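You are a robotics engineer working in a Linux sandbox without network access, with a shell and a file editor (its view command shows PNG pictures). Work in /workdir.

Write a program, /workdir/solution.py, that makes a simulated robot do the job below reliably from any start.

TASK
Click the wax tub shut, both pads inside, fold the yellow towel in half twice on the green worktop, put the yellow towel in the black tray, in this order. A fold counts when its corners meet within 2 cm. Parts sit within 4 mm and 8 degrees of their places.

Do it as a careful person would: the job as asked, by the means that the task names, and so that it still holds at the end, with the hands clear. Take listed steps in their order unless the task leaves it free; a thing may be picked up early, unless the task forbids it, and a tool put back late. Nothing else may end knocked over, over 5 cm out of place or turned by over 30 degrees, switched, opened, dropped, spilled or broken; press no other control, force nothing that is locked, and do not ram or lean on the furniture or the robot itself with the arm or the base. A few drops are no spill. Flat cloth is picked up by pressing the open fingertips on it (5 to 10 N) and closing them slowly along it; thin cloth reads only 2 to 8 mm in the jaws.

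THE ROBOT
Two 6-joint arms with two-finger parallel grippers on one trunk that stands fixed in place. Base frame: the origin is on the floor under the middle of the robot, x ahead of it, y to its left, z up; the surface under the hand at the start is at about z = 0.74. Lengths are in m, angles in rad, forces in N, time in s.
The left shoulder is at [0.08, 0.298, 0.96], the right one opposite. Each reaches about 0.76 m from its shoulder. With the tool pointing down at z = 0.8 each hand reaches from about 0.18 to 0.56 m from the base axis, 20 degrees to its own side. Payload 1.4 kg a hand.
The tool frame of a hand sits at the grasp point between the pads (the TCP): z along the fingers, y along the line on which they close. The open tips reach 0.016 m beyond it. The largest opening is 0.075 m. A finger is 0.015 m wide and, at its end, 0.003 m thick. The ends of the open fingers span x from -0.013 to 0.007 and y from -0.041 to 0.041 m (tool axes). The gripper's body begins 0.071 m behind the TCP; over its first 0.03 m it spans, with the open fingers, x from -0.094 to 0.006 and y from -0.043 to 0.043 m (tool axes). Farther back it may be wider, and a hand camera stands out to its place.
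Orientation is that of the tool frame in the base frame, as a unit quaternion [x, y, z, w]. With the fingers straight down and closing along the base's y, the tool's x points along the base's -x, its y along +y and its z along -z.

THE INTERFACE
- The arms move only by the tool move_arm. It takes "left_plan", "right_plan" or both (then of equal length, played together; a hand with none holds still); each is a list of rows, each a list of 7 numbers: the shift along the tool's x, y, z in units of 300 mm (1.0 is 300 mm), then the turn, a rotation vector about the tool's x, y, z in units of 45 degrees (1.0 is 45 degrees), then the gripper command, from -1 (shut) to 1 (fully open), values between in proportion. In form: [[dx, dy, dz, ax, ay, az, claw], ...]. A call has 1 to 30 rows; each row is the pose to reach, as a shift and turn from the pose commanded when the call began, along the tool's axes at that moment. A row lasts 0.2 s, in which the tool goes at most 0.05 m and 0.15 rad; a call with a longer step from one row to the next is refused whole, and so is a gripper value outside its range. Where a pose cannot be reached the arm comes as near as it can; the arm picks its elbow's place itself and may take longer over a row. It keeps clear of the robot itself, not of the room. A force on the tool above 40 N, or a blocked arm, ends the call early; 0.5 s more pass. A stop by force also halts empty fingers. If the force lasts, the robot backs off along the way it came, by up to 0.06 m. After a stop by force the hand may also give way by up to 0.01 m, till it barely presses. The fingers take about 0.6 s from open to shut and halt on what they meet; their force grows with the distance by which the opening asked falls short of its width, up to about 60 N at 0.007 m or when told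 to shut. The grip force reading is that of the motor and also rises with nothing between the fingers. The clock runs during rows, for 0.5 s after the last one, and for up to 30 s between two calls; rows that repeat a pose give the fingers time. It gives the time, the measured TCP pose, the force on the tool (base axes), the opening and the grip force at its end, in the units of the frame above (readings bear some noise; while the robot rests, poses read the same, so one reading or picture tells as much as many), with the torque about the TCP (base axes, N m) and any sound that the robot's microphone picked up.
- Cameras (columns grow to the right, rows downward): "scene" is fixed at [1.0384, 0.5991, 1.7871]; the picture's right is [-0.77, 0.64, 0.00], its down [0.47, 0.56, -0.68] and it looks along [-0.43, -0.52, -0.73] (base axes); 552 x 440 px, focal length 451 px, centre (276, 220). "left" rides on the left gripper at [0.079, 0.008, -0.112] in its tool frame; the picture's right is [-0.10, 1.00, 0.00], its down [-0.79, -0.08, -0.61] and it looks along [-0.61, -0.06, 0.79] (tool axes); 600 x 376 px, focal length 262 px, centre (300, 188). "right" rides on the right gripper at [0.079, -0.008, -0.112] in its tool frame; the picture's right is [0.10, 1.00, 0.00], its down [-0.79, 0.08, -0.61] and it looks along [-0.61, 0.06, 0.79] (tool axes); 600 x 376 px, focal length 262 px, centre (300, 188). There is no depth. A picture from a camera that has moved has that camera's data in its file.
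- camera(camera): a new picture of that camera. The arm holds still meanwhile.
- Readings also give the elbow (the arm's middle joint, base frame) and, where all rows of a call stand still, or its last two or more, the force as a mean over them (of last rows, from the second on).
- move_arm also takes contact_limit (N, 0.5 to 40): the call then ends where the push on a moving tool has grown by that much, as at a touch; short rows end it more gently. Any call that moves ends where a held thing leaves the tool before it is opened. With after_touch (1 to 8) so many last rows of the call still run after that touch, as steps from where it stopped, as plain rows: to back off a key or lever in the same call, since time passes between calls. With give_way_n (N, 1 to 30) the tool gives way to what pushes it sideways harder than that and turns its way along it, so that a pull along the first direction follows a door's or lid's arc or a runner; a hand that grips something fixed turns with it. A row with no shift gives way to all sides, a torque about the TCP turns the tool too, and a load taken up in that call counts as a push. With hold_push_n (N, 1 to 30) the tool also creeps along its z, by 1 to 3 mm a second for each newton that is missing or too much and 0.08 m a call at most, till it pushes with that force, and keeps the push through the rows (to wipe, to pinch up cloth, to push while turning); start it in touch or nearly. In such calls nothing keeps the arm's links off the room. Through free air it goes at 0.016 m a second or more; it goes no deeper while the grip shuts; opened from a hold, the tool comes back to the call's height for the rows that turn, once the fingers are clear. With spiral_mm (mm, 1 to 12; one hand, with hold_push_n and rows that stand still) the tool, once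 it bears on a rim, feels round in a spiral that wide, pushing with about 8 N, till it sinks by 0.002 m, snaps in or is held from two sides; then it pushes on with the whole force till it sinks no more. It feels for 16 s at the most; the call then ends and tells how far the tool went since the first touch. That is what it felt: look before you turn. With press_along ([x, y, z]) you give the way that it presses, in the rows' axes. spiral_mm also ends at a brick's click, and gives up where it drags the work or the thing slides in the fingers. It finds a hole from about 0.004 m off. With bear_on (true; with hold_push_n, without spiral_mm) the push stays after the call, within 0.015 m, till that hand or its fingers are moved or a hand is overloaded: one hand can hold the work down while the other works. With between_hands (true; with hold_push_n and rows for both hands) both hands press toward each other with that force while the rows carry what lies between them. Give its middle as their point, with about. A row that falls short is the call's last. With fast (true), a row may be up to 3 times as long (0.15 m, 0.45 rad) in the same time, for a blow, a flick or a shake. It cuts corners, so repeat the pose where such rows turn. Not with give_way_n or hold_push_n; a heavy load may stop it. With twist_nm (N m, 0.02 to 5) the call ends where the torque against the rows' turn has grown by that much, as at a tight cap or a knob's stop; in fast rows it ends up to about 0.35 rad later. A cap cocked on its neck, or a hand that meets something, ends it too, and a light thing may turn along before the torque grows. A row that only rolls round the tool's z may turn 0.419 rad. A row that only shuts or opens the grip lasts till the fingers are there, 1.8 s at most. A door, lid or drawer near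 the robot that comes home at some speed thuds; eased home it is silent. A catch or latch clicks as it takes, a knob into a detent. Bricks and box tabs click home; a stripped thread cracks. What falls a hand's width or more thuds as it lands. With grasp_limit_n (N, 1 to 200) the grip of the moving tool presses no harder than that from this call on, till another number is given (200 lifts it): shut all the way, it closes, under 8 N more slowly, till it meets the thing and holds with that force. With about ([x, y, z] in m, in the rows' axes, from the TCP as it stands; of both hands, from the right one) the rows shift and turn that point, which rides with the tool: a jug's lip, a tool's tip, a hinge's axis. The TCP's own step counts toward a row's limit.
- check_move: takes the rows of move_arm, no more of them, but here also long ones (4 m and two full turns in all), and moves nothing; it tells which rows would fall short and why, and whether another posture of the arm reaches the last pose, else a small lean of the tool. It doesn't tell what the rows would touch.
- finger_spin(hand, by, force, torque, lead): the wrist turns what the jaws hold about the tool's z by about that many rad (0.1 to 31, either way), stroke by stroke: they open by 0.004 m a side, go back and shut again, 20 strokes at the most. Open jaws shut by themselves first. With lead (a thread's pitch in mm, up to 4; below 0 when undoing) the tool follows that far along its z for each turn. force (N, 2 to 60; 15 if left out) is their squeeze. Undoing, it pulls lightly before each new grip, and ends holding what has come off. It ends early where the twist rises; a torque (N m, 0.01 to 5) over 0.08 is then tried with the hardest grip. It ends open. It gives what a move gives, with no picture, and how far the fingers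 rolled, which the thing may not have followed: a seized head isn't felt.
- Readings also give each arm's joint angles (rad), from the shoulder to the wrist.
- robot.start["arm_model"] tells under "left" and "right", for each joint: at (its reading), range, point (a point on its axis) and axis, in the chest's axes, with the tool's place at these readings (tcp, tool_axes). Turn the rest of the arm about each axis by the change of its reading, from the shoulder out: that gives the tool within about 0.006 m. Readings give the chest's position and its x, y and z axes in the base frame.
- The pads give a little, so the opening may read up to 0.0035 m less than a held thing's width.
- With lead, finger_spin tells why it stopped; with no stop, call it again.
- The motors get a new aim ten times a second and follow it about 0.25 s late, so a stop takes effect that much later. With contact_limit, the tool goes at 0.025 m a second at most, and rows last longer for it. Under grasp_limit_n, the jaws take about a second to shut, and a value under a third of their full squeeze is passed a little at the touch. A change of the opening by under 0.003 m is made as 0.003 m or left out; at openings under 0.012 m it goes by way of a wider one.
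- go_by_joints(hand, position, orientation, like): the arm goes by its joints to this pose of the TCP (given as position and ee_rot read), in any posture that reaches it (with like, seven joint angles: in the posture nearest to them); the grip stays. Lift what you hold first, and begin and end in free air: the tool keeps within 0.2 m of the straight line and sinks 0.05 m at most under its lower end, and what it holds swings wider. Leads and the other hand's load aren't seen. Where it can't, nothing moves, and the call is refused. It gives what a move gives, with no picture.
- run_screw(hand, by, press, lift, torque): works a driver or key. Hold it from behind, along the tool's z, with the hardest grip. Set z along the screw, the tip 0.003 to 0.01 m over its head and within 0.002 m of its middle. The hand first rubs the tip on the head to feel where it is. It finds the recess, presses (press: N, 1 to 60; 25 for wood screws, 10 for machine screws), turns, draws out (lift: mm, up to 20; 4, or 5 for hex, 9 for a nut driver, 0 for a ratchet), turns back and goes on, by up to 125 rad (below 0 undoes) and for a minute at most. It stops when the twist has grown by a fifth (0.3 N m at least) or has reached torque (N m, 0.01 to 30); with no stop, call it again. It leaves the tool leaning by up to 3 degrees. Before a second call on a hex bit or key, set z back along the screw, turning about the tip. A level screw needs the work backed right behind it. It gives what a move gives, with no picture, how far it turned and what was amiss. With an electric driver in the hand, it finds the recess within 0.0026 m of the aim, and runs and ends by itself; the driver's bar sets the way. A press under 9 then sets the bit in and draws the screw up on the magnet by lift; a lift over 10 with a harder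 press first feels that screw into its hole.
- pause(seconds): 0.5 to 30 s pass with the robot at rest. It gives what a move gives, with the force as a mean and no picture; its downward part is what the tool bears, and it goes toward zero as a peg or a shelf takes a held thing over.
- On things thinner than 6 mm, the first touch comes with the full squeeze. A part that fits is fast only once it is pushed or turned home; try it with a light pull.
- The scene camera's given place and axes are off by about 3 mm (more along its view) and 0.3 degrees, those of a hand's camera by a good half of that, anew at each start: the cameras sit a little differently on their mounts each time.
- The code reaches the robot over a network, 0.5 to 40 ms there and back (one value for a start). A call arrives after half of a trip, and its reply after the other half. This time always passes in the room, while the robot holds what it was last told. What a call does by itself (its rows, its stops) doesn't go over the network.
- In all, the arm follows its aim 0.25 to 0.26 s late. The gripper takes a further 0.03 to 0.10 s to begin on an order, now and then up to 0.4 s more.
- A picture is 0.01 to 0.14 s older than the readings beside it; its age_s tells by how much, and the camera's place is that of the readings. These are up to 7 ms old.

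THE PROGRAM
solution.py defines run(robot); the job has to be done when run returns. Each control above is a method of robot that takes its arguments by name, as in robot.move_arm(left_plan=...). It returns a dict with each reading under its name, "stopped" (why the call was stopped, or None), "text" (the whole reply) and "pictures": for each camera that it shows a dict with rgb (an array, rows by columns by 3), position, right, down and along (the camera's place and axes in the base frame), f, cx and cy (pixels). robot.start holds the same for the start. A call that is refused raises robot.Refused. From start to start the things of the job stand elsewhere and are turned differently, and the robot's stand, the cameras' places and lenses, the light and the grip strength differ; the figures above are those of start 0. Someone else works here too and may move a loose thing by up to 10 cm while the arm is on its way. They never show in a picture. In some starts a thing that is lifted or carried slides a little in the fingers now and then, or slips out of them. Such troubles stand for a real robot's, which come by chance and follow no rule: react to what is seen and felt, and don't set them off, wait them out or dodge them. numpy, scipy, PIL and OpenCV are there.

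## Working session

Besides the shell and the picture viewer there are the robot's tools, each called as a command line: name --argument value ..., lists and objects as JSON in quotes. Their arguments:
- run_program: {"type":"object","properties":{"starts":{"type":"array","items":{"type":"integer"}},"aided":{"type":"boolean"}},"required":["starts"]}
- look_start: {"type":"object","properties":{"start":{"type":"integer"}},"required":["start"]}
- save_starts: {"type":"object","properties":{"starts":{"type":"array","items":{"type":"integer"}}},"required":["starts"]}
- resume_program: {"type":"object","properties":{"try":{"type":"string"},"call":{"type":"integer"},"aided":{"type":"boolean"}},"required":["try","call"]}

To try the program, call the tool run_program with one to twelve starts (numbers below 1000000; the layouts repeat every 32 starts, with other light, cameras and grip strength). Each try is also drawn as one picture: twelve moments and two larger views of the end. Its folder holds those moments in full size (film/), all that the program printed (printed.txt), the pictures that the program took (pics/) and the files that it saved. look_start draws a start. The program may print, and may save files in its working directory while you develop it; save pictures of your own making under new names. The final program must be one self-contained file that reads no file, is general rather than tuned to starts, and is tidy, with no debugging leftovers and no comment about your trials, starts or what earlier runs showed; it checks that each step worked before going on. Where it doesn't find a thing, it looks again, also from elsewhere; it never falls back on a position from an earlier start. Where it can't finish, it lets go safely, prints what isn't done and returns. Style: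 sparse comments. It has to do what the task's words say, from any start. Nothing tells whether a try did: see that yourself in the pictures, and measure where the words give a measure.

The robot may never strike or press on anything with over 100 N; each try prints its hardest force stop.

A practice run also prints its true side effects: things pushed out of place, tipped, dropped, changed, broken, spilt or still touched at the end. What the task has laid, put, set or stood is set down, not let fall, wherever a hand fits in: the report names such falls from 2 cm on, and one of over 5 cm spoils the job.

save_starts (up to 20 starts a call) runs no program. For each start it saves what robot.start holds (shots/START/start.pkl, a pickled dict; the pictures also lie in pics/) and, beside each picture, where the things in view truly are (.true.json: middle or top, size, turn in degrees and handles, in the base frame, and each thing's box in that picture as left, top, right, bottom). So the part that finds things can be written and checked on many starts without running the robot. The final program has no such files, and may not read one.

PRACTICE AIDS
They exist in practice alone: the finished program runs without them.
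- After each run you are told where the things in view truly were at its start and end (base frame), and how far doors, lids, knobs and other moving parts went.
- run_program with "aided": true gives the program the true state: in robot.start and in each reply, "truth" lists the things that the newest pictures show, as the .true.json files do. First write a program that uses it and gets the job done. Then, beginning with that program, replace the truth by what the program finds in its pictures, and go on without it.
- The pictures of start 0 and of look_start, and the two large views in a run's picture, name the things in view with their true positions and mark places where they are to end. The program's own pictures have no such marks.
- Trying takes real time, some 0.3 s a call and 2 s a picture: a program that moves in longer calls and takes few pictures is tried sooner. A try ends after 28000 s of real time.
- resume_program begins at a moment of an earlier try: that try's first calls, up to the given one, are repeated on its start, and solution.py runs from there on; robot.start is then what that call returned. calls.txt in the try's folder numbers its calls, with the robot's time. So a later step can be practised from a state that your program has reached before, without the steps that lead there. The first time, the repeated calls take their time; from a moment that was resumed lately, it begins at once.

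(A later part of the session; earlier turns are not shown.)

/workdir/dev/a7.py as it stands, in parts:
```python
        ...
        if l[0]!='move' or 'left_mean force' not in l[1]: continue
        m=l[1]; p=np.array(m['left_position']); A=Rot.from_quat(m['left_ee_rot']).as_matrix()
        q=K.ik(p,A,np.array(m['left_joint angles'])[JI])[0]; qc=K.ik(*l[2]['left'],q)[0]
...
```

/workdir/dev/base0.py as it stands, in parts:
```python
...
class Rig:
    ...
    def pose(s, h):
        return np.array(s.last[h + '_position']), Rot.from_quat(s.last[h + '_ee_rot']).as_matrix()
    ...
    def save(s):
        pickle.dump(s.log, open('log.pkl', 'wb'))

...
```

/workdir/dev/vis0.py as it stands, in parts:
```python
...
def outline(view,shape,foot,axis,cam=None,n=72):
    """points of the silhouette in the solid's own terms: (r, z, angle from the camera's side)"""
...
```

```bash
cd /workdir; grep -v '^shot' runs/005_start2/printed.txt | cut -c1-260 | head -32; cat > dev/sheet.py <<'E'
import sys,glob
from PIL import Image, ImageDraw
run,cam,cols,scale=sys.argv[1],sys.argv[2],int(sys.argv[3]),float(sys.argv[4])
fs=sorted(glob.glob(f'/workdir/runs/{run}/pics/*_{cam}.png'),key=lambda f:int(f.split('/')[-1].split('_')[0]))
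sel=sys.argv[5] if len(sys.argv)>5 else ':'
fs=eval(f'fs[{sel}]') if ':' in sel else [fs[i] for i in eval('['+sel+']')]
box=eval(sys.argv[6]) if len(sys.argv)>6 else None
ims=[Image.open(f) for f in fs]
if box: ims=[i.crop(box) for i in ims]
w,h=int(ims[0].width*scale),int(ims[0].height*scale)
im=Image.new('RGB',(w*cols,h*((len(ims)+cols-1)//cols)))
for k,(i,f) in enumerate(zip(ims,fs)):
    i=i.resize((w,h),Image.BICUBIC); ImageDraw.Draw(i).text((3,3),f.split('/')[-1],fill=(255,0,255)); im.paste(i,((k%cols)*w,(k//cols)*h))
im.save('/workdir/dev/v.png'); print(len(fs),im.size)
E
python3 dev/sheet.py 005_start2 scene 4 1.4 2:14 '(150,90,470,380)'; cp dev/v.png dev/v2.png; python3 dev/sheet.py 005_start2 right 3 1 1:13
```

```text
TOWEL [[0.322, 0.102, 0.744], [0.357, -0.24, 0.743], [0.712, -0.206, 0.745], [0.673, 0.147, 0.744]] 0.757
   2.4 left cmd [0.3428 0.076  0.85  ] err [-6.6571  8.022   3.    ] rot [ 0.1  1.  -1.4] F [-3.0, 1.9, 0.1] w 0.0399 0.0 None [] 1.3s
   2.4 right cmd [ 0.3721 -0.2103  0.85  ] err [ 0.2441  2.713  10.    ] rot [-0.4 -0.4 -1.3] F [0.3, -0.5, 0.7] w 0.0403 0.0 None [] 1.3s
   3.9 left cmd [0.3428 0.076  0.78  ] err [ 3.4429 -0.678   8.9   ] rot [-1.  -0.6 -0.1] F [-0.4, -0.2, 2.0] w 0.0399 0.0 None [] 0.6s
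   3.9 right cmd [ 0.3721 -0.2103  0.78  ] err [5.3441 3.313  9.1   ] rot [-0.3 -0.8 -0.2] F [0.8, 0.5, 1.5] w 0.0403 0.1 None [] 0.6s
TOWEL [[0.322, 0.102, 0.744], [0.357, -0.24, 0.743], [0.712, -0.206, 0.745], [0.673, 0.147, 0.744]] 0.757
   5.3 left cmd [0.3428 0.076  0.76  ] err [ 4.2429 -1.478   9.5   ] rot [-1.  -0.7 -0.1] F [0.6, -1.1, 2.1] w 0.0399 0.1 None [] 0.9s
   5.3 right cmd [ 0.3721 -0.2103  0.76  ] err [5.5441 3.313  8.    ] rot [-0.3 -0.7 -0.1] F [0.6, 0.6, 0.9] w 0.0403 0.1 None [] 0.9s
   6.6 left cmd [0.3428 0.076  0.75  ] err [ 4.8429 -2.078  11.5   ] rot [-1.  -0.7 -0.2] F [0.8, 0.0, 3.0] w 0.0399 0.1 None [] 1.7s
   6.6 right cmd [ 0.3721 -0.2103  0.75  ] err [6.4441 3.713  9.3   ] rot [-0.2 -0.8 -0.1] F [0.6, 2.0, 3.2] w 0.0403 0.1 None [] 1.7s
   7.9 left cmd [0.3428 0.076  0.74  ] err [ 4.7429 -2.278  19.7   ] rot [-1.  -0.7 -0.2] F [0.7, 0.5, 6.5] w 0.0399 0.2 None [] 1.8s
   7.9 right cmd [ 0.3721 -0.2103  0.74  ] err [ 6.4441  3.413  18.2   ] rot [-0.2 -0.9 -0.1] F [0.1, 0.6, 9.2] w 0.0403 0.1 None [] 1.8s
   9.2 left cmd [0.3428 0.076  0.73  ] err [ 4.7429 -2.478  28.3   ] rot [-1.  -0.6 -0.2] F [-0.9, 2.6, 12.7] w 0.0399 0.0 None [] 1.6s
   9.2 right cmd [ 0.3721 -0.2103  0.73  ] err [ 6.3441  3.713  27.5   ] rot [-0.2 -0.9 -0.1] F [-0.9, -0.2, 14.2] w 0.0403 0.0 None [] 1.6s
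  10.6 left cmd [0.3428 0.076  0.725 ] err [ 4.7429 -2.478  32.7   ] rot [-1.1 -0.5 -0.1] F [-1.8, 4.0, 16.7] w 0.0397 0.0 None [] 1.9s
  10.6 right cmd [ 0.3721 -0.2103  0.725 ] err [ 6.4441  3.713  32.1   ] rot [-0.2 -0.9 -0.1] F [-1.6, 0.8, 18.6] w 0.0403 0.1 None [] 1.9s
TOWEL [[0.322, 0.101, 0.745], [0.357, -0.24, 0.743], [0.712, -0.206, 0.745], [0.673, 0.147, 0.744]] 0.757
  12.9 left cmd [0.3428 0.076  0.725 ] err [ 5.8429 -8.178  35.4   ] rot [-2.9 -0.4 -0.1] F [0.2, 0.2, 4.2] w 0.0258 0.1 stopped in row 4 (right hand): the held thing left the tool; the commanded pose is now the measured one [] 2.9s
  12.9 right cmd [ 0.3721 -0.2103  0.725 ] err [ 7.0441  0.513  33.7   ] rot [-0.7 -1.1 -0.2] F [0.1, -1.0, 4.6] w 0.0258 1.4 stopped in row 4 (right hand): the held thing left the tool; the commanded pose is now the measured one [] 2.9s
TOWEL [[0.325, 0.096, 0.745], [0.357, -0.237, 0.743], [0.712, -0.206, 0.745], [0.673, 0.147, 0.744]] 0.754
  15.1 left cmd [0.3428 0.076  0.8   ] err [ 3.9429 -7.278  21.7   ] rot [-3.1  0.3  0.1] F [0.2, -0.6, -1.6] w 0.0048 15.2 None [] 3.9s
  15.1 right cmd [ 0.3721 -0.2103  0.8   ] err [ 0.4441  1.513  21.3   ] rot [-0.6  0.3  0. ] F [0.2, 1.3, -0.7] w 0.0038 49.7 None [] 3.9s
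TOWEL [[0.325, 0.087, 0.804], [0.349, -0.223, 0.791], [0.692, -0.215, 0.745], [0.656, 0.142, 0.744]] 0.819
  17.3 left cmd [0.2616 0.0828 0.86  ] err [ 18.4544 -20.3555  32.7   ] rot [-6.3 -2.5  0. ] F [2.8, -4.9, 0.2] w 0.0048 14.9 None [] 3.7s
  17.3 right cmd [ 0.294  -0.2334  0.86  ] err [11.1014 11.8796 29.6   ] rot [ 1.6 -1.6  0. ] F [2.3, 2.5, -0.2] w 0.0038 49.8 None [] 3.7s
TOWEL [[0.261, 0.08, 0.872], [0.283, -0.232, 0.859], [0.579, -0.234, 0.745], [0.548, 0.123, 0.744]] 0.887
  18.6 left cmd [0.2318 0.0797 0.88  ] err [ 16.9985 -20.8013  33.    ] rot [-6.7 -2.2  0.1] F [3.5, -4.9, 1.0] w 0.0048 15.0 None [] 2.3s
  18.6 right cmd [ 0.2642 -0.2364  0.88  ] err [10.8455 12.7338 29.8   ] rot [ 1.7 -1.7 -0.1] F [1.7, 2.9, 0.1] w 0.0038 49.7 None [] 2.3s
TOWEL [[0.23, 0.078, 0.892], [0.252, -0.234, 0.879], [0.529, -0.238, 0.745], [0.499, 0.117, 0.744]] 0.908
  20.8 left cmd [0.3412 0.0909 0.92  ] err [  6.17   -13.6001  34.4   ] rot [-5.8 -2.4  0.1] F [-3.1, -2.2, -1.4] w 0.0048 14.8 None [] 4.6s
  20.8 right cmd [ 0.3736 -0.2252  0.92  ] err [ 0.117 15.135 33.8  ] rot [ 1.6 -1.3 -0.3] F [-3.8, 2.3, -2.1] w 0.0038 49.8 None [] 4.6s
TOWEL [[0.325, 0.091, 0.936], [0.35, -0.22, 0.923], [0.529, -0.238, 0.745], [0.499, 0.117, 0.744]] 0.951
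11 (1792, 1218)
12 (1800, 1504)
```

View /workdir/dev/v2.png

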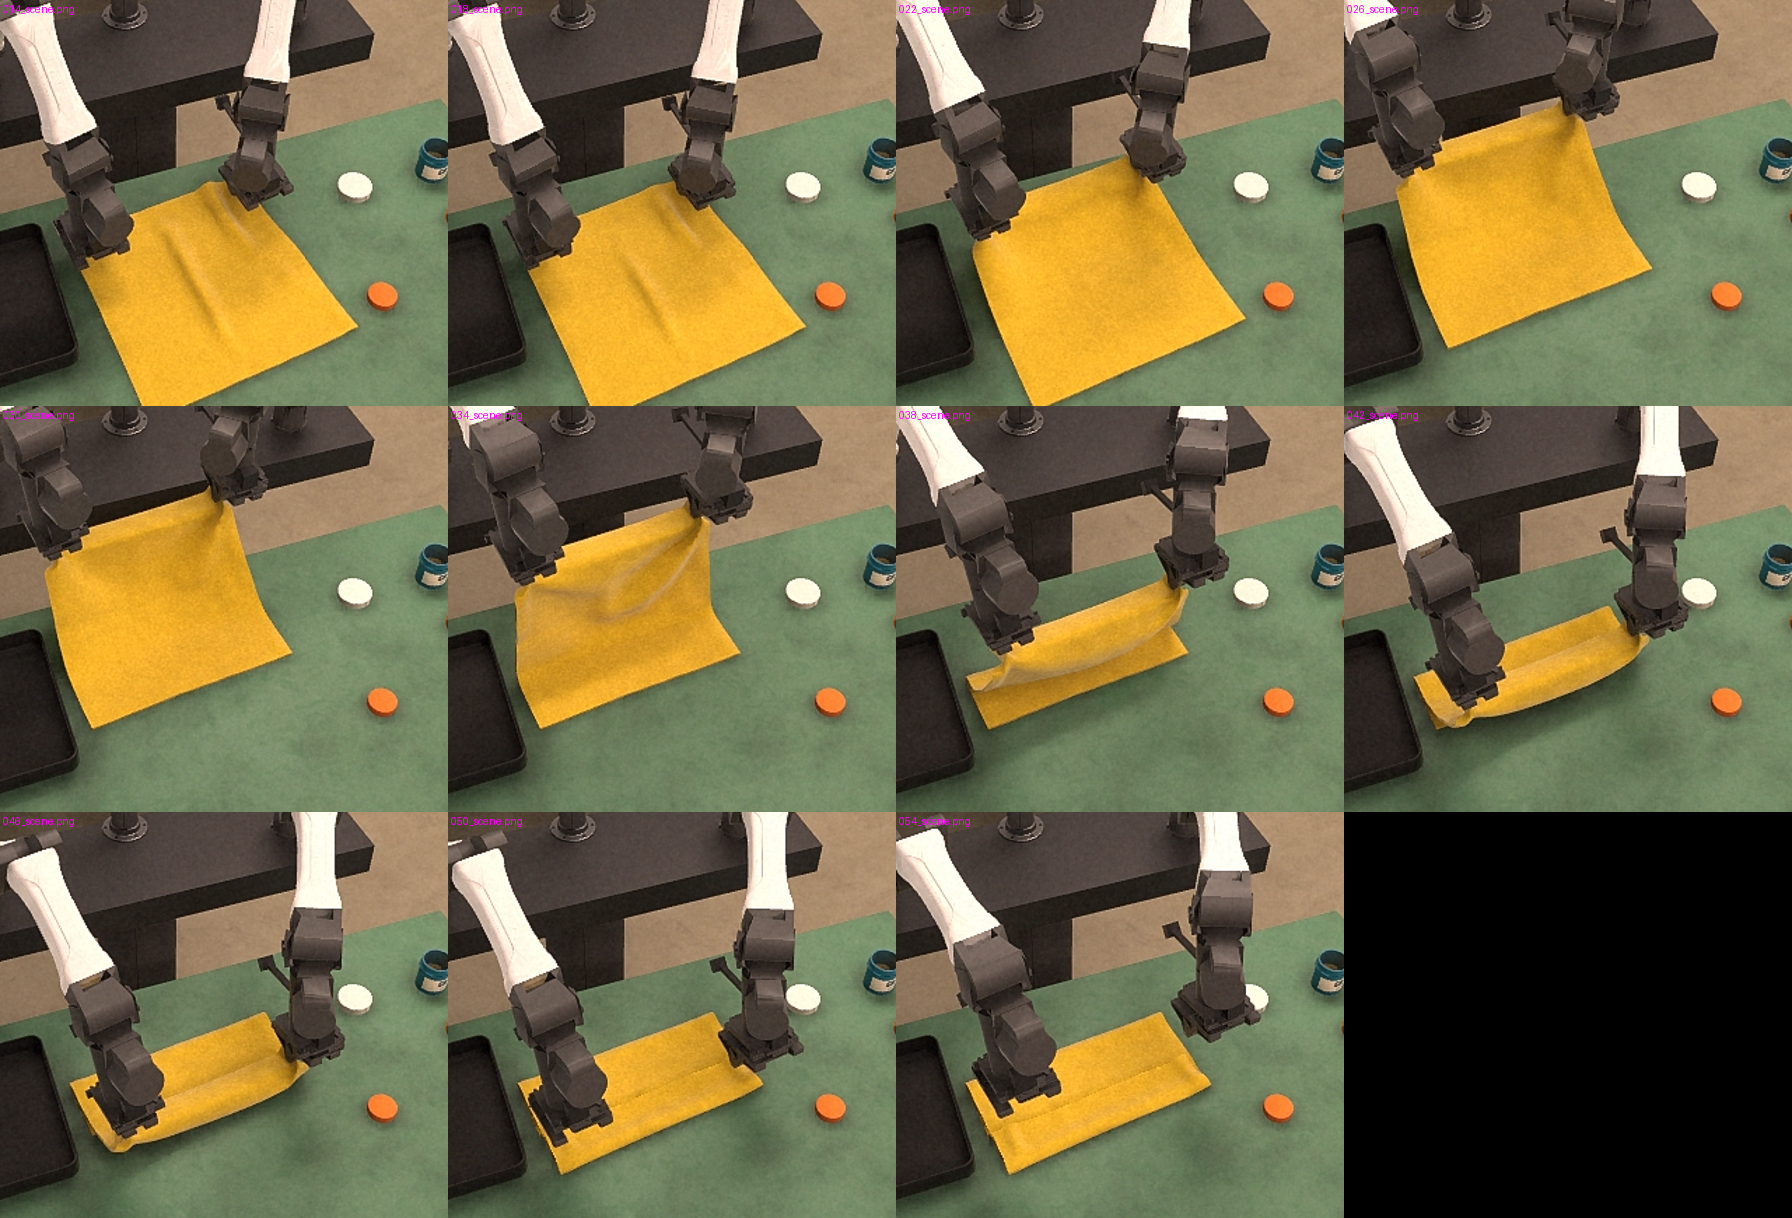

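View /workdir/dev/v.png

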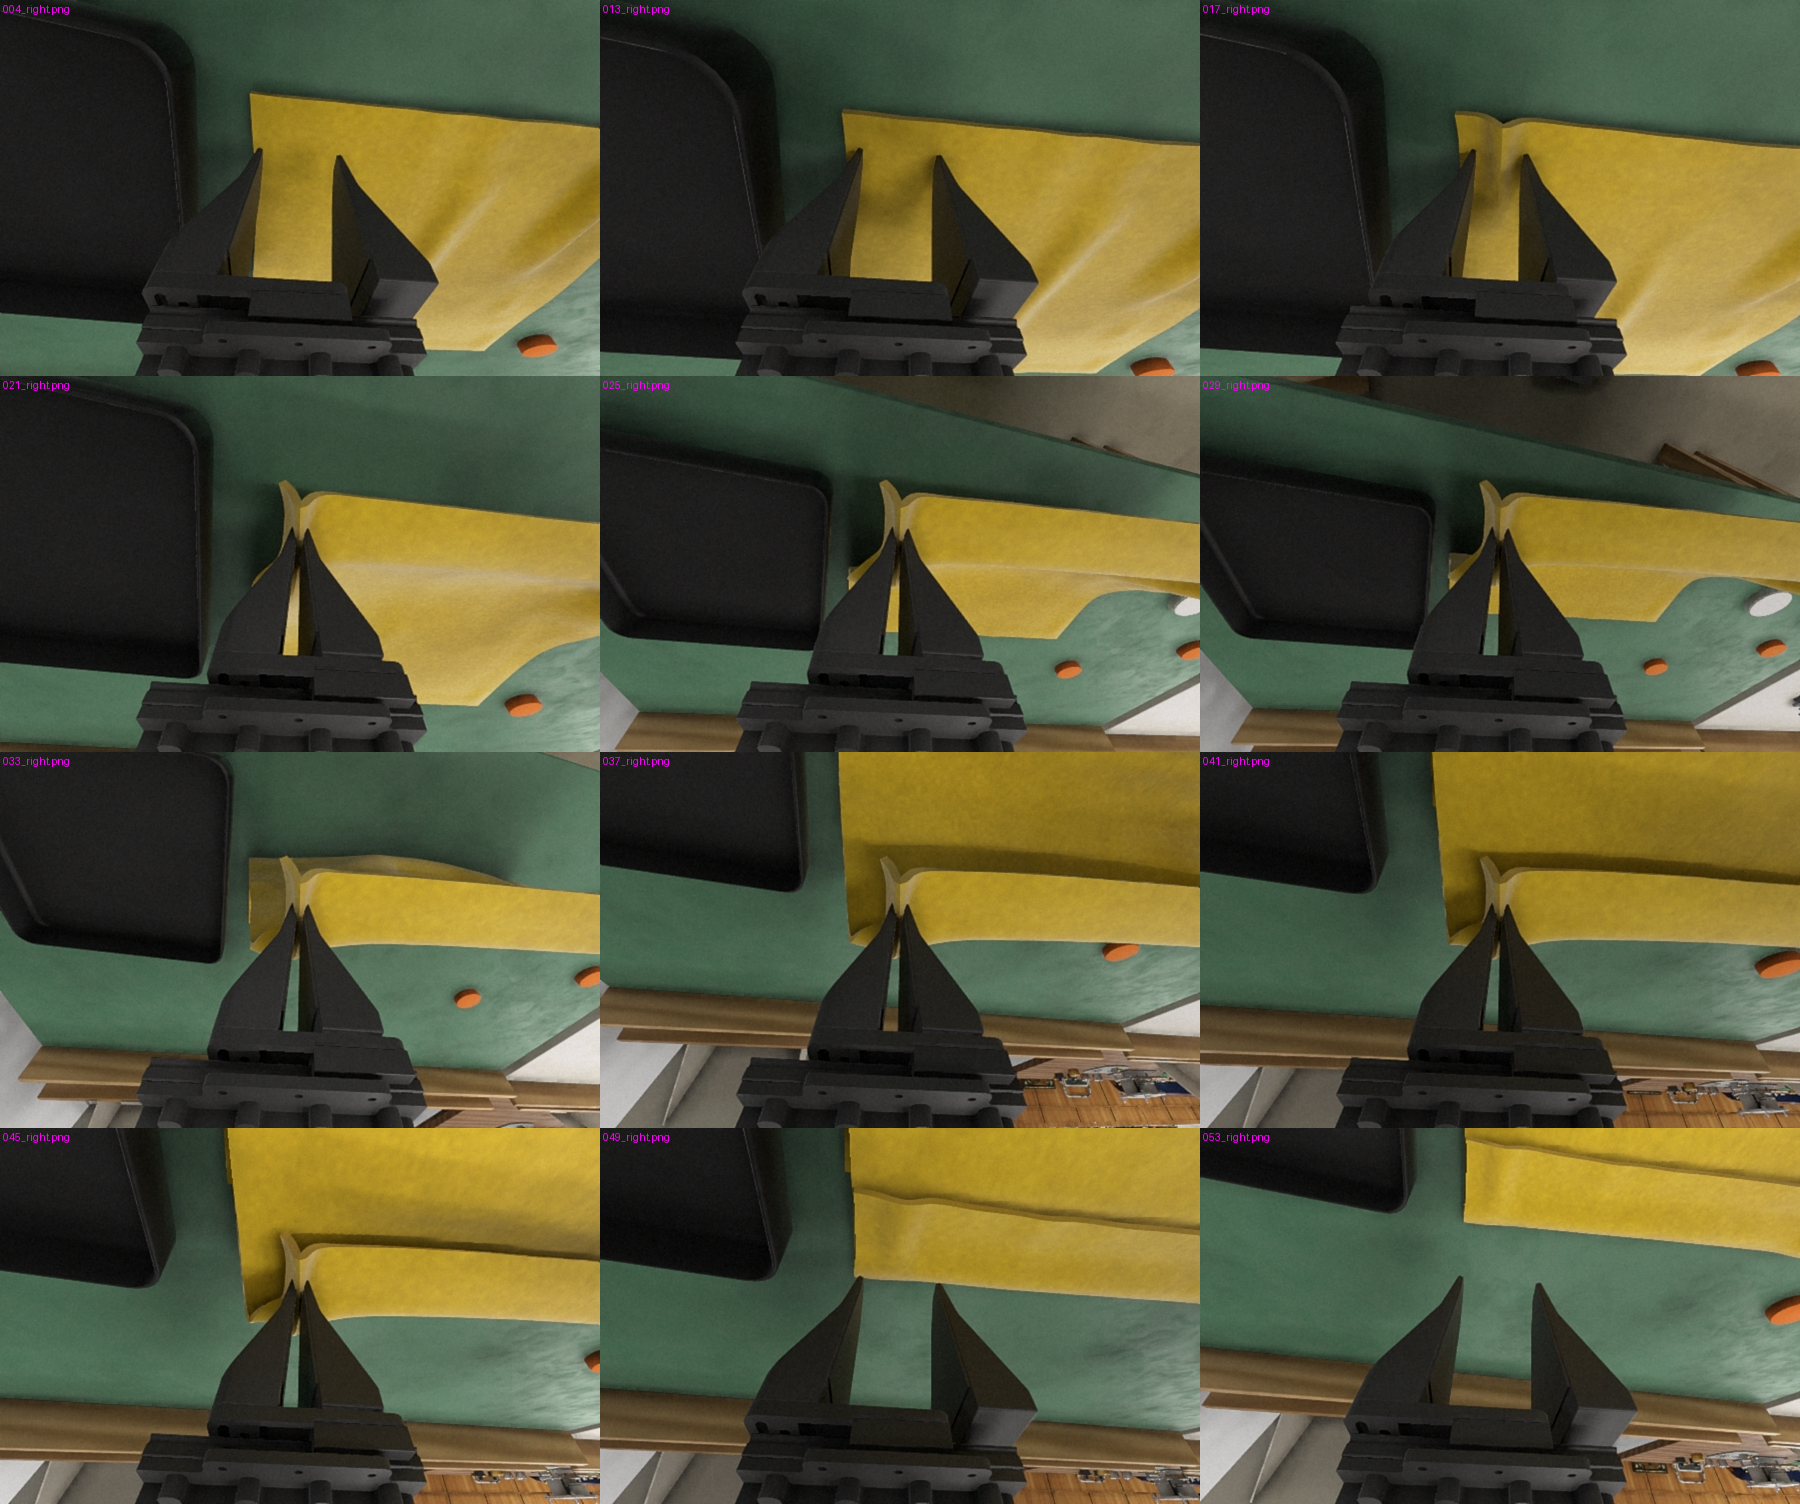

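```bash
mkdir -p /workdir/src; cd /workdir; cat > src/a_core.py <<'E'
"""Put two wax pads in their tub, click its lid shut, fold the towel twice and lay it in the tray."""
import cv2
import numpy as np
from scipy.optimize import least_squares
from scipy.spatial import cKDTree
from scipy.spatial.transform import Rotation

TABLE = 0.74
UP = np.array([0.0, 0.0, 1.0])
OPEN = 0.075
TIP = np.array([0.002, 0.0, 0.016])
JOINTS = [0, 1, 3, 4, 5, 6]
# Per joint: the lag that friction causes (rad) and the stiffness (N m / rad).
LAG = np.array([0.007, 0.024, 0.020, 0.013, 0.009, 0.009])
STIFF = np.array([80.0, 80.0, 80.0, 40.0, 10.0, 10.0])


class Trouble(Exception):
    pass


def rot(v):
    return Rotation.from_rotvec(v).as_matrix()


def rotvec(R):
    return Rotation.from_matrix(R).as_rotvec()


def norm(v):
    return float(np.linalg.norm(v))


def unit(v):
    return np.asarray(v, float) / max(norm(v), 1e-9)


def at(p, z):
    return np.array([p[0], p[1], z], float)


def heading(v):
    return float(np.arctan2(v[1], v[0]))


def way(angle):
    return np.array([np.cos(angle), np.sin(angle), 0.0])


def facing(yaw, tilt=0.0, toward=None):
    """Fingers down, the camera looking along yaw; the fingers lean by tilt toward a heading."""
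    lean = np.cross(way(yaw if toward is None else toward), UP)
    return rot(lean * tilt) @ rot(UP * yaw) @ np.diag([-1.0, 1.0, -1.0])


class Arm:
    def __init__(self, name, start):
        model = start["arm_model"][name]
        chest = np.array(start["chest position"])
        self.name = name
        self.zero = np.array(model["at"])[JOINTS]
        self.low, self.high = np.array(model["range"])[JOINTS].T
        self.points = np.array(model["point"])[JOINTS] + chest
        self.axes = np.array([unit(model["axis"][j]) for j in JOINTS])
        self.tcp = np.array(model["tcp"]) + chest
        self.frame = Rotation.from_matrix(np.array(model["tool_axes"]).T).as_matrix()
        self.base = at(self.points[0], 0)
        self.skew = np.eye(3)
        self.opening = OPEN
        self.update(start)
        self.sent = (self.p, self.read_R)
        self.goal = (self.p, self.R)

    def update(self, reply):
        self.p = np.array(reply[self.name + "_position"])
        self.read_R = Rotation.from_quat(reply[self.name + "_ee_rot"]).as_matrix()
        self.q = self.ik(self.p, self.read_R, np.array(reply[self.name + "_joint angles"])[JOINTS])[0]
        self.width = reply[self.name + "_grip_width"]
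        self.squeeze = reply[self.name + "_grip_force"]
        self.force = np.array(reply.get(self.name + "_mean force", reply[self.name + "_contact_force"]))

    @property
    def R(self):
        return self.read_R @ self.skew

    @property
    def tip(self):
        return self.p + self.R @ TIP

    def fk(self, q):
        R, t = np.eye(3), np.zeros(3)
        points, axes = np.zeros((6, 3)), np.zeros((6, 3))
        for i, turn in enumerate(rot(self.axes * (q - self.zero)[:, None])):
            points[i], axes[i] = R @ self.points[i] + t, R @ self.axes[i]
            t = t + R @ (self.points[i] - turn @ self.points[i])
            R = R @ turn
        p = R @ self.tcp + t
        return p, R @ self.frame, np.vstack([np.cross(axes, p - points).T, axes.T])

    def ik(self, p, R, q):
        weight = np.array([1, 1, 1, 0.3, 0.3, 0.3])
        for _ in range(50):
            now_p, now_R, J = self.fk(q)
            error = np.r_[p - now_p, rotvec(R @ now_R.T)] * weight
            if norm(error) < 2e-5:
                break
            J = J * weight[:, None]
            step = J.T @ np.linalg.solve(J @ J.T + 2e-5 * np.eye(6), error)
            q = np.clip(q + step * min(1, 0.3 / max(np.abs(step).max(), 1e-9)), self.low, self.high)
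        return q, norm(error)

    def solve(self, p, R, seed=None):
        return self.ik(p, R @ self.skew.T, self.q if seed is None else seed)

    def limits(self, margin):
        """Joint limits, with the elbow kept off its stretched-out pose."""
        return np.maximum(self.low, [-9, -9, 0.38, -9, -9, -9]) + margin, self.high - margin

    def reaches(self, p, R, margin=0.08):
        q, error = self.solve(p, R, np.array([self.q[0], 0.7, 1.4, 0.8, 1.57, 0.0]))
        low, high = self.limits(margin)
        return error < 3e-4 and bool(np.all(q > low) and np.all(q < high))

    def bearing(self, p):
        return heading(np.asarray(p)[:2] - self.base[:2])


class Rig:
    """Moves the soft arms; commands lead each joint by its friction lag."""

    def __init__(self, robot):
        self.robot = robot
        self.left, self.right = Arm("left", robot.start), Arm("right", robot.start)
        self.arms = (self.left, self.right)
        self.reply = robot.start
        self.heard = ""

    def take(self, reply):
        self.reply = reply
        self.heard += reply["text"].lower()
        for arm in self.arms:
            arm.update(reply)

    def play(self, plans, **options):
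        """plans: for each arm, rows of (joint angles, opening). Returns why it stopped early, if it did."""
        count = len(next(iter(plans.values())))
        rows = {arm: [] for arm in plans}
        last = {arm: (*arm.sent, arm.opening) for arm in plans}
        for i in range(count):
            now = {arm: (*arm.fk(np.clip(plan[i][0], *arm.limits(0.01)))[:2], plan[i][1]) for arm, plan in plans.items()}
            turns = {arm: rotvec(last[arm][1].T @ now[arm][1]) for arm in plans}
            parts = 1 + int(max(max(norm(now[a][0] - last[a][0]) / 0.048, norm(turns[a]) / 0.145) for a in plans))
            for arm in plans:
                (p0, R0, _), (p1, _, opening) = last[arm], now[arm]
                for t in np.arange(1, parts + 1) / parts:
                    rows[arm].append((p0 + (p1 - p0) * t, R0 @ rot(turns[arm] * t), opening))
            last = now
        for first in range(0, len(next(iter(rows.values()))), 30):
            chunk = {arm: rows[arm][first:first + 30] for arm in rows}
            call = {}
            for arm, poses in chunk.items():
                p0, R0 = arm.sent
                call[arm.name + "_plan"] = [
                    np.r_[R0.T @ (p - p0) / 0.3, rotvec(R0.T @ R) / (np.pi / 4), np.clip(2 * w / OPEN - 1, -1, 1)].tolist()
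                    for p, R, w in poses]
            self.take(self.robot.move_arm(**call, **options))
            short = "out of reach" in self.reply["text"]
            if self.reply["stopped"] or short:
                for arm, poses in chunk.items():
                    arm.sent, arm.goal = (arm.p, arm.read_R), (arm.p, arm.R)
                    arm.opening = poses[0][2]
                return self.reply["stopped"] or "out of reach"
            for arm, poses in chunk.items():
                arm.sent, arm.opening = poses[-1][:2], poses[-1][2]
        return None

    def move(self, paths, step=0.03, hold=1, opening=None, **options):
        """paths: for each arm, the same number of (position, orientation) waypoints."""
        poses = {arm: [] for arm in paths}
        last = {arm: (arm.p, arm.R) for arm in paths}
        for i in range(len(next(iter(paths.values())))):
            turns = {arm: rotvec(last[arm][1].T @ paths[arm][i][1]) for arm in paths}
            parts = 1 + int(max(max(norm(paths[a][i][0] - last[a][0]) / step, norm(turns[a]) / min(0.13, 6 * step))
                                for a in paths))
            for arm in paths:
                p0, R0 = last[arm]
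                for t in np.arange(1, parts + 1) / parts:
                    poses[arm].append((p0 + (paths[arm][i][0] - p0) * t, R0 @ rot(turns[arm] * t)))
                last[arm] = paths[arm][i]
        plans = {}
        for arm in paths:
            q, reached, plan = arm.q, arm.q, []
            width = arm.opening if opening is None else opening
            for p, R in poses[arm]:
                q = arm.solve(p, R, q)[0]
                lead = np.clip((q - reached) / 0.003, -1, 1)
                reached = np.where(np.abs(lead) == 1, q, reached)
                plan.append((q + LAG * lead, width))
            plans[arm] = plan + plan[-1:] * hold
            arm.goal = last[arm]
        return self.play(plans, **options)

    def settle(self, goals, tolerance=0.001, tries=6):
        """Creeps up on poses joint by joint, pushing harder on a joint that sticks."""
        gain = {arm: np.full(6, 0.75) for arm in goals}
        before = {}
        for _ in range(tries):
            if all(norm(arm.p - p) < tolerance and norm(rotvec(arm.R.T @ R)) < 0.03 for arm, (p, R) in goals.items()):
                break
            plans = {}
            for arm, (p, R) in goals.items():
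                J = arm.fk(arm.q)[2]
                weighted = np.vstack([J[:3], 0.04 * J[3:]])
                error = np.r_[p - arm.p, 0.04 * rotvec(R @ arm.R.T)]
                step = np.linalg.solve(weighted.T @ weighted + 0.02 ** 2 * np.eye(6), weighted.T @ error)
                lever = np.linalg.norm(weighted, axis=0)
                step[np.abs(step) * lever < 0.4 * tolerance] = 0
                if arm in before:
                    was_q, was_step = before[arm]
                    stuck = (step * was_step > 0) & (np.abs(arm.q - was_q) < 0.6 * np.abs(was_step))
                    gain[arm] = np.where(stuck, gain[arm] + 0.2, np.where(step * was_step < 0, gain[arm] - 0.1, gain[arm]))
                before[arm] = (arm.q, step)
                plans[arm] = [(arm.q + step + LAG * gain[arm] * np.sign(step), arm.opening)] * 2
            if self.play(plans):
                break
        for arm in goals:
            arm.goal = goals[arm]

    def bearing_on(self, arm, force):
        """Joint commands that make the tool push with this force where it stands."""
        torque = arm.fk(arm.q)[2][:3].T @ force
        return arm.q + torque / STIFF + LAG * np.clip(torque / (STIFF * LAG), -1, 1)

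    def grip(self, arms, opening, rows=3, **options):
        return self.play({arm: [(arm.q, w) for w in np.linspace(arm.opening, opening, rows + 1)[1:]] + [(arm.q, opening)]
                          for arm in arms}, **options)

    def look(self, arm=None):
        name = arm.name if arm else "scene"
        return View(self.robot.camera(camera=name)["pictures"][name], arm)

E
cat > src/b_vision.py <<'E'

def chroma(rgb):
    f = np.log(np.maximum(rgb, 0) + 8.0)
    return np.stack([f[..., 0] - f[..., 1], f[..., 2] - f[..., 1], f[..., 1]], -1)


def is_colour(kind, tone):
    """tone: log red/green, log blue/green and log brightness, each less that of the worktop."""
    r, b, light = tone[..., 0], tone[..., 1], tone[..., 2]
    if kind == "green":
        return (np.abs(r) < 0.16) & (np.abs(b) < 0.14)
    if kind == "pad":
        return (r > 0.64) & (b < 0.05)
    if kind == "towel":
        return (r > 0.22) & (r < 0.64) & (b < -0.15) & (light > -0.7)
    if kind == "lid":
        return (r > 0.14) & (r < 0.5) & (b > 0.03) & (b < 0.35) & (light > -0.25)
    if kind == "tub":
        return (b - r > 0.42) & (b > 0.15)
    return (r > 0.1) & (b > 0.06) & (light < -0.7)


class View:
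    def __init__(self, picture, arm=None):
        self.rgb = picture["rgb"].astype(np.float32)
        self.f, self.centre = picture["f"], np.array([picture["cx"], picture["cy"]]) - 0.5
        self.p = np.array(picture["position"], float)
        self.R = Rotation.from_matrix(np.c_[picture["right"], picture["down"], picture["along"]]).as_matrix()
        if arm:
            self.hand_p, self.hand_R = arm.p, arm.R
            fix = arm.R @ arm.read_R.T
            self.p, self.R = arm.p + fix @ (self.p - arm.p), fix @ self.R
        tone = chroma(cv2.GaussianBlur(self.rgb, (0, 0), 0.8))
        greenish = tone[(tone[..., 0] < -0.08) & (tone[..., 1] < -0.05) & (tone[..., 2] > 3.9)]
        self.green = np.median(greenish, 0) if len(greenish) > 300 else np.array([-0.3, -0.2, 4.8])
        self.tone = tone - self.green

    def pixel(self, points):
        d = (np.asarray(points) - self.p) @ self.R
        return self.centre + self.f * d[..., :2] / np.maximum(d[..., 2:], 1e-3)

    def ray(self, pixels):
        d = (np.asarray(pixels, float) - self.centre) / self.f
        return np.concatenate([d, np.ones_like(d[..., :1])], -1) @ self.R.T

    def place(self, pixels, z):
        d = self.ray(pixels)
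        return self.p + d * (z - self.p[2]) / np.minimum(d[..., 2:], -1e-3)

    def mask(self, kind):
        return is_colour(kind, self.tone).astype(np.uint8)

    def edges(self, pixels, normals, reach, accept):
        """The strongest colour step along each normal whose two sides pass accept(inner, outer)."""
        t = np.arange(-reach - 3, reach + 3.01, 0.5)
        side = np.c_[-normals[:, 1], normals[:, 0]]
        profile = 0
        for k in (-1, 0, 1):
            uv = (pixels[:, None] + t[None, :, None] * normals[:, None] + k * side[:, None]).astype(np.float32)
            profile = profile + cv2.remap(self.rgb, uv[..., 0], uv[..., 1], cv2.INTER_LINEAR,
                                          borderMode=cv2.BORDER_REPLICATE) / 3
        m = np.arange(6, len(t) - 6)
        inner = (profile[:, m - 3] + profile[:, m - 4] + profile[:, m - 5]) / 3
        outer = (profile[:, m + 3] + profile[:, m + 4] + profile[:, m + 5]) / 3
        size = np.linalg.norm(outer - inner, axis=2) + 1e-6
        change = (outer - inner) / size[..., None]
        strength = ((profile[:, m + 1] - profile[:, m - 1]) * change).sum(2)
        strength *= accept(chroma(inner) - self.green, chroma(outer) - self.green)
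        i, k = np.arange(len(pixels)), strength.argmax(1)
        around = profile[i[:, None], m[k][:, None] + np.arange(-4, 5)] - inner[i, k][:, None]
        share = np.clip((around * change[i, k][:, None]).sum(2) / size[i, k][:, None], 0, 1)
        found = pixels + (t[m[k]] + 0.5 * (4.5 - share.sum(1)))[:, None] * normals
        inside = np.all((found > 3) & (found < np.array(self.rgb.shape[1::-1]) - 4), axis=1)
        return found, (strength[i, k] > 2) & inside

    def towel_border(self, z=TABLE + 0.003):
        """Places where the towel meets the worktop, their pixels and their outward normals."""
        mask = cv2.morphologyEx(self.mask("towel"), cv2.MORPH_OPEN, np.ones((3, 3), np.uint8))
        lines = [c[:, 0] for c in cv2.findContours(mask, cv2.RETR_EXTERNAL, cv2.CHAIN_APPROX_NONE)[0]
                 if cv2.contourArea(c) > 200]
        if not lines:
            return np.zeros((0, 3)), np.zeros((0, 2)), np.zeros((0, 3))
        pixels = np.vstack(lines).astype(float)
        along = np.vstack([np.roll(c, -3, 0) - np.roll(c, 3, 0) for c in lines]).astype(float)
        normals = np.c_[-along[:, 1], along[:, 0]] / np.maximum(np.linalg.norm(along, axis=1), 1e-6)[:, None]
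        found, good = self.edges(pixels, normals, 2, lambda a, b: is_colour("towel", a) & is_colour("green", b))
        found, normals = found[good], normals[good]
        places = self.place(found, z)
        out = np.cross(self.place(found + np.c_[-normals[:, 1], normals[:, 0]], z) - places, UP)
        out *= np.sign((out * (self.place(found + normals, z) - places)).sum(1))[:, None]
        return places, found, out / np.maximum(np.linalg.norm(out, axis=1), 1e-9)[:, None]


def calibrate(arm, views, outline, outward):
    """Finds the hand's true orientation by matching its pictures of the towel to the scene camera's outline."""
    tree = cKDTree(outline[:, :2])
    seen = [view.towel_border() for view in views]

    def places(x, view, pixels):
        fix = view.hand_R @ rot(x[:3]) @ view.hand_R.T
        p, d = view.hand_p + fix @ (view.p - view.hand_p) + x[3:], view.ray(pixels) @ fix.T
        return p + d * (outline[0, 2] - p[2]) / np.minimum(d[:, 2:], -1e-3)

    pixels = [s[1][np.linalg.norm(s[0] - outline.mean(0), axis=1) < 0.4][::3] for s in seen]
    if sum(map(len, pixels)) < 60:
        return False
    x = np.zeros(6)
    prior = np.array([0.07, 0.07, 0.07, 0.006, 0.006, 0.005])
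    for scale in (0.02, 0.02, 0.01, 0.01, 0.005, 0.003, 0.002, 0.002):
        near = tree.query(np.vstack([places(x, v, px) for v, px in zip(views, pixels)])[:, :2])[1]

        def misfit(x):
            now = np.vstack([places(x, v, px) for v, px in zip(views, pixels)])
            return np.r_[((now - outline[near]) * outward[near]).sum(1) / scale, 2 * x / prior]

        fit = least_squares(misfit, x, loss="cauchy", x_scale=prior)
        x = fit.x
    if np.median(np.abs(fit.fun[:-6])) > 1.5:
        return False
    arm.skew, arm.shift = arm.skew @ rot(x[:3]), x[3:]
    return True


def fit_line(points, normal, scale):
    """Robust line n . p = d through points, starting from a normal."""
    d = np.median(points @ normal)
    for width in (4, 3, 2, 1, 1):
        weight = 1 / (1 + ((points @ normal - d) / (scale * width)) ** 2) ** 2
        middle = np.average(points, 0, weight)
        spread = ((points - middle) * weight[:, None]).T @ (points - middle)
        best = np.linalg.eigh(spread[:2, :2])[1][:, 0]
        normal = at(best * np.sign(best @ normal[:2]), 0)
        d = middle @ normal
    return normal, d


def find_corner(border, guess, normals, span=0.07, slack=0.025):
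    """The corner near guess whose two edges face along normals; also the edges' true normals."""
    places, _, out = border
    for _ in range(2):
        lines = []
        for n, other in (normals, normals[::-1]):
            offset = places - guess
            near = (out @ n > 0.85) & (np.abs(offset @ n) < slack) & (offset @ other < slack) & (offset @ other > -span)
            if near.sum() < 6 or np.ptp(places[near] @ other) < 0.012:
                return None
            lines.append(fit_line(places[near], n, 0.001))
        normals = [line[0] for line in lines]
        if abs(normals[0] @ normals[1]) > 0.5:
            return None
        guess = at(np.linalg.solve(np.array(normals)[:, :2], [line[1] for line in lines]), places[0, 2])
        slack = 0.008
    return guess, normals


def towel_corners(view, z=TABLE + 0.003):
    """Near left, near right, far right and far left corner."""
    border = view.towel_border(z)
    places = border[0]
    places = places[(places[:, 0] > 0.1) & (places[:, 0] < 1.0) & (np.abs(places[:, 1]) < 0.7)]
    if len(places) < 60:
        return None
    middle, size, angle = cv2.minAreaRect((places[:, :2] * 1000).astype(np.float32))
    box = np.c_[cv2.boxPoints((middle, size, angle)) / 1000, np.full(4, z)]
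    yaw = (np.radians(angle) + np.pi / 4) % (np.pi / 2) - np.pi / 4
    ahead, left = way(yaw), way(yaw + np.pi / 2)
    corners = []
    for a, b in ((-ahead, left), (-ahead, -left), (ahead, -left), (ahead, left)):
        guess = box[np.argmax(box @ (a + b))]
        found = find_corner(border, guess, [a, b], span=0.12)
        corners.append(found[0] if found else guess)
    return np.array(corners)

E
cat > dev/dbg.py <<'E'

import pickle, time
np.set_printoptions(precision=4, suppress=True, linewidth=200)
LOG = []
VERBOSE = [True]
def mm(v): return np.round(np.asarray(v) * 1000, 1)
_take, _look = Rig.take, Rig.look
def take(self, reply):
    _take(self, reply)
    LOG.append(('move', {k: v for k, v in reply.items() if k != 'pictures'}))
    if reply['stopped']: print('STOP', reply['stopped'])
    extra = [l for l in reply['text'].split('\n') if not l.startswith(('left_', 'right_', 'clock', 'chest', 'left joints', 'right joints', 'stopped'))]
    if extra: print('TEXT', reply['clock'], extra)
def look(self, arm=None):
    name = arm.name if arm else 'scene'
    r = self.robot.camera(camera=name)
    self.truth = r.get('truth')
    v = View(r['pictures'][name], arm)
    LOG.append(('pic', name, r['pictures'][name], None if arm is None else dict(p=arm.p, read_R=arm.read_R, R=arm.R, width=arm.width), r.get('truth'), self.reply['clock']))
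    return v
Rig.take, Rig.look = take, look
def truth(rig, name):
    T = rig.reply.get('truth') or []
    return [t for t in T if t['name'] == name]
def show(rig, tag='', arms=None):
    s = '%6.1f %s' % (rig.reply['clock'], tag)
    for a in arms or rig.arms:
        s += ' | %s tip %s err %s F %s w %.1f g %.0f' % (a.name[0], mm(a.tip), mm(a.p - a.goal[0]), a.force.round(1), a.width * 1000, a.squeeze)
    print(s)
def tw(rig, tag=''):
    t = truth(rig, 'yellow towel')
    if t:
        C = np.array(t[0]['own_corners']); print('   TOWEL', tag, (C * 1000).round().astype(int).tolist(), t[0]['top_z'], t[0]['lies_open']); return C
def save():
    pickle.dump(LOG, open('log.pkl', 'wb'))

E
cat > dev/t1.py <<'E'
import json,pickle
exec(open('src/a_core.py').read()+open('src/b_vision.py').read())
np.set_printoptions(precision=1,suppress=True,linewidth=200)
for s in range(32):
    st=pickle.load(open(f'shots/{s}/start.pkl','rb')); T=json.load(open(f'shots/{s}/pics/000_scene.true.json'))['things']
    C=np.array([t for t in T if 'towel' in t['name']][0]['own_corners'])
    v=View(st['pictures']['scene']); c=towel_corners(v); b=v.towel_border()
    o=''
    for h in ('left','right'):
        a=Arm(h,st); ok=calibrate(a,[View(st['pictures'][h],a)],b[0],b[2])
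        o+=' %s %s %s'%(h,np.degrees(rotvec(a.skew)),a.shift*1000 if ok else None)
    print(s,((c-C)[:,:2]*1000).ravel().round().astype(int),len(b[0]),o)
E
python3 dev/t1.py
```

```text
0 [ -1 157 -35  -9 248 -40 284 114] 465  left [ 2.8 -2.4  1.3] [-0.9  3.7 -0.8] right [0.7 0.3 0.4] [ 1.2  4.1 -8.6]
1 [  11  108  -99   13  209 -123  323  -40] 641  left [-0.4 -0.4  1.8] [-3.5 -0.1  4.1] right [ 3.9 -1.4 -3.3] [-1.5 -7.  -7.4]
2 [-55 -24  32 -71 381 117 297 153] 570  left [-1.4  3.1 -1.6] [10.8 -2.3  0.5] right [-0.6  0.7 -0.7] [11.6  0.8 -7.9]
3 [  20  129 -111   22  256 -149  392  -52] 765  left [-3.2  1.3  0.9] [ 0.7 14.3 -0.2] right [ 3.8  1.5 -3. ] [ 2.9 -2.3 -4.7]
4 [-17 158 -54  -5 282 -41 323 110] 655  left [-1.2 -2.8  6. ] [ 1.2 10.2 -3.5] right [-0.8 -1.2 -2.2] [-14.6   8.8   0.5]
5 [-7  3 -6  4 -3  3 -3  6] 283  left [ 3.2  0.1 -0.9] [-6.2  3.2  1. ] right [ 0.3 -0.2 -3.5] [-7.4  4.2 -6.3]
6 [  -6   57  -52  -94  207 -139  258    1] 478  left [-3.  -3.3  3.1] [-11.7  -0.9 -10. ] right [ 3.6  0.9 -1.2] [-1.9 -6.5 -3. ]
7 [   1   91  -43  -89  287 -132  336   37] 678  left [-0.1  0.8 -3. ] [-39.5 -20.5   0.9] right [-0.1 -1.9 -0.9] [-7.7  1.  -0.4]
8 [  11  106  -99   19  248 -140  363  -66] 698  left [ 0.1 -0.1 -2.8] [ 56.6 -48.3 -35.1] right [ 2.1 -1.4 -0.2] [-10.5  -1.3   0.3]
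9 [  -4   -7   41 -281  176 -241  117   20] 683  left [ 0.2  3.3 -1.1] [-2.5 -6.8 -4.6] right [-3.2 -0.3  0.2] [-8.7  3.4 -5.9]
10 [   0  312   -7 -260  194 -267  205  293] 677  left [0.5 0.6 0.3] [ 10.5  -0.6 -12.3] right [ 2.1  2.4 -2.4] [ 17.  -11.5  -2. ]
11 [  12    4   28 -131  209  -92  185   29] 585  left [-1.8 -0.8 -1. ] [11.5  6.  -4.4] right [-0.5 -1.  -2.3] [10.6 12.2 -4.6]
12 [-12  -1  -9   1  -6   2  -9   3] 541  left [ 1.2 -0.3 -2.5] [-17.6  -4.   -1.2] right [-0.8  0.9  1.2] [-14.1   0.5  -3.6]
13 [-463 -224 -110 -405  489  233  139  401] 666  left [ 0.6  0.3 -2. ] [-2.4 -5.8  6.5] right [ 4.8  1.1 -4.3] [  4.4 -20.8  -6.5]
14 [-85  87  21 -59 415 135 313 268] 562  left [-1.5 -2.5  1.8] [-3.9 -7.9 12.6] right [ 0.1 -0.2  1.7] [ 4.6 -5.2 -7.8]
15 [ 1 -9  1 -6  3 -5  2 -7] 547  left [-1.1 -0.1 -2.8] [ 0.8 -8.9 -1.7] right [3.2 1.4 0.5] [  3.1 -11.8  -5.6]
16 [-43 187 -37  -1   2   1   2 177] 500  left [-1.9 -3.6 -0.6] [-1.5  4.6 -0.9] right [-0.9 -3.6 -1.4] [-4.3 12.  -5. ]
17 [  -2   35  -21 -371  244 -389  268    5] 842  left [ 1.1 -0.6 -0.5] [ 3.8  9.  -9.8] right [0.7 1.4 4.8] [10.3  2.3 -2. ]
18 [-369 -199  -76 -331  441  238  154  358] 691  left [-2.9  0.6 -1. ] [4.9 1.4 3. ] right [ 0.5 -1.4 -0.3] [ 9.5  4.8 -2. ]
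19 [11  3  9  5  8  1  9  2] 439  left [0.2 0.9 4.3] [11.7  4.6 -4.3] right [-0.6 -0.4  1.9] [ 9.3  8.2 -0.3]
20 [ -7  57 -52   6 231 -44 280  -4] 497  left [ 0.7 -0.2 -0.5] [-12.8  -0.1  -1.4] right [ 0.1 -2.4 -1.6] [-9.6  4.4 -7.4]
21 [ -4  13  -5  12 274  49 278  51] 475  left [ 0.2 -1.1  0.2] [-2.8 13.1  0.1] right [-1.1 -3.6  2.6] [-7.3 23.5 -3.4]
22 [-72 -28  23 -77 365 129 274 165] 586  left [-2.4 -1.3  5.5] [-5.5 -1.2 30.9] right [ 0.3 -1.2 -0.9] [-7.6 -7.4 -0.1]
23 [ -7   1  -6   1 270  73 252  79] 584  left [-1.6 -4.5  1. ] [ -2.8   0.5 -18.3] right [ 3.4  3.  -0.6] [ -4.  -15.4  -2.1]
24 [-8 -5 -8 -5 -4 -5 -4 -4] 520  left [-2.8  7.6 -0.4] [-1.8 -4.8  7.8] right [-1.4 -3.4 -2.1] [-12.9   2.2  -5.3]
25 [  2  53 -41  -1 184 -43 231  -2] 447  left [ 1.  -1.  -1.4] [-4.9 -4.   0.7] right [1.2 1.  1.1] [ 2.7 -3.6 -7.3]
26 [  1  -2   1   0 294  47 286  46] 414  left [ 2.6 -0.8  3.2] [  6.6 -13.8  -0.7] right [-1.  -1.3  1.1] [-0.4  2.8 -4.6]
27 [-90 166 -87 -13 280  21 284 189] 689  left [ 1.3 -1.6  0.4] [-31.6  89.5  38.3] right [-1.7  2.7 -1.1] [ 0.6 -7.3 -0.3]
28 [-399 -208 -110 -396  539  228  255  404] 591  left [-0.2 -5.8 -2.1] [-31.8  -6.2   7.7] right [ 0.3  1.8 -0. ] [-21.2  -4.   -4.2]
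29 [-18   2  13 -33 283  66 246  84] 592  left [ 0.2  0.8 -0.2] [ 4.3  3.9 -2. ] right [2.  1.5 1.3] [ 9.3 -5.2 -6.3]
30 [-23 381 -40   2 287 -15 308 351] 733  left [0.3 3.4 1.2] [ 9.7 -1.4 -3. ] right [-0.9 -0.3  3.8] [ 6.6  4.9 -1.6]
31 [   7  415  -37 -247  239 -289  289  361] 750  left [-1.5 -2.4 -1.8] [  2.   -4.6 -12.8] right [ 1.4 -0.3 -2.8] [ 4.6 -0.2 -0.1]
```

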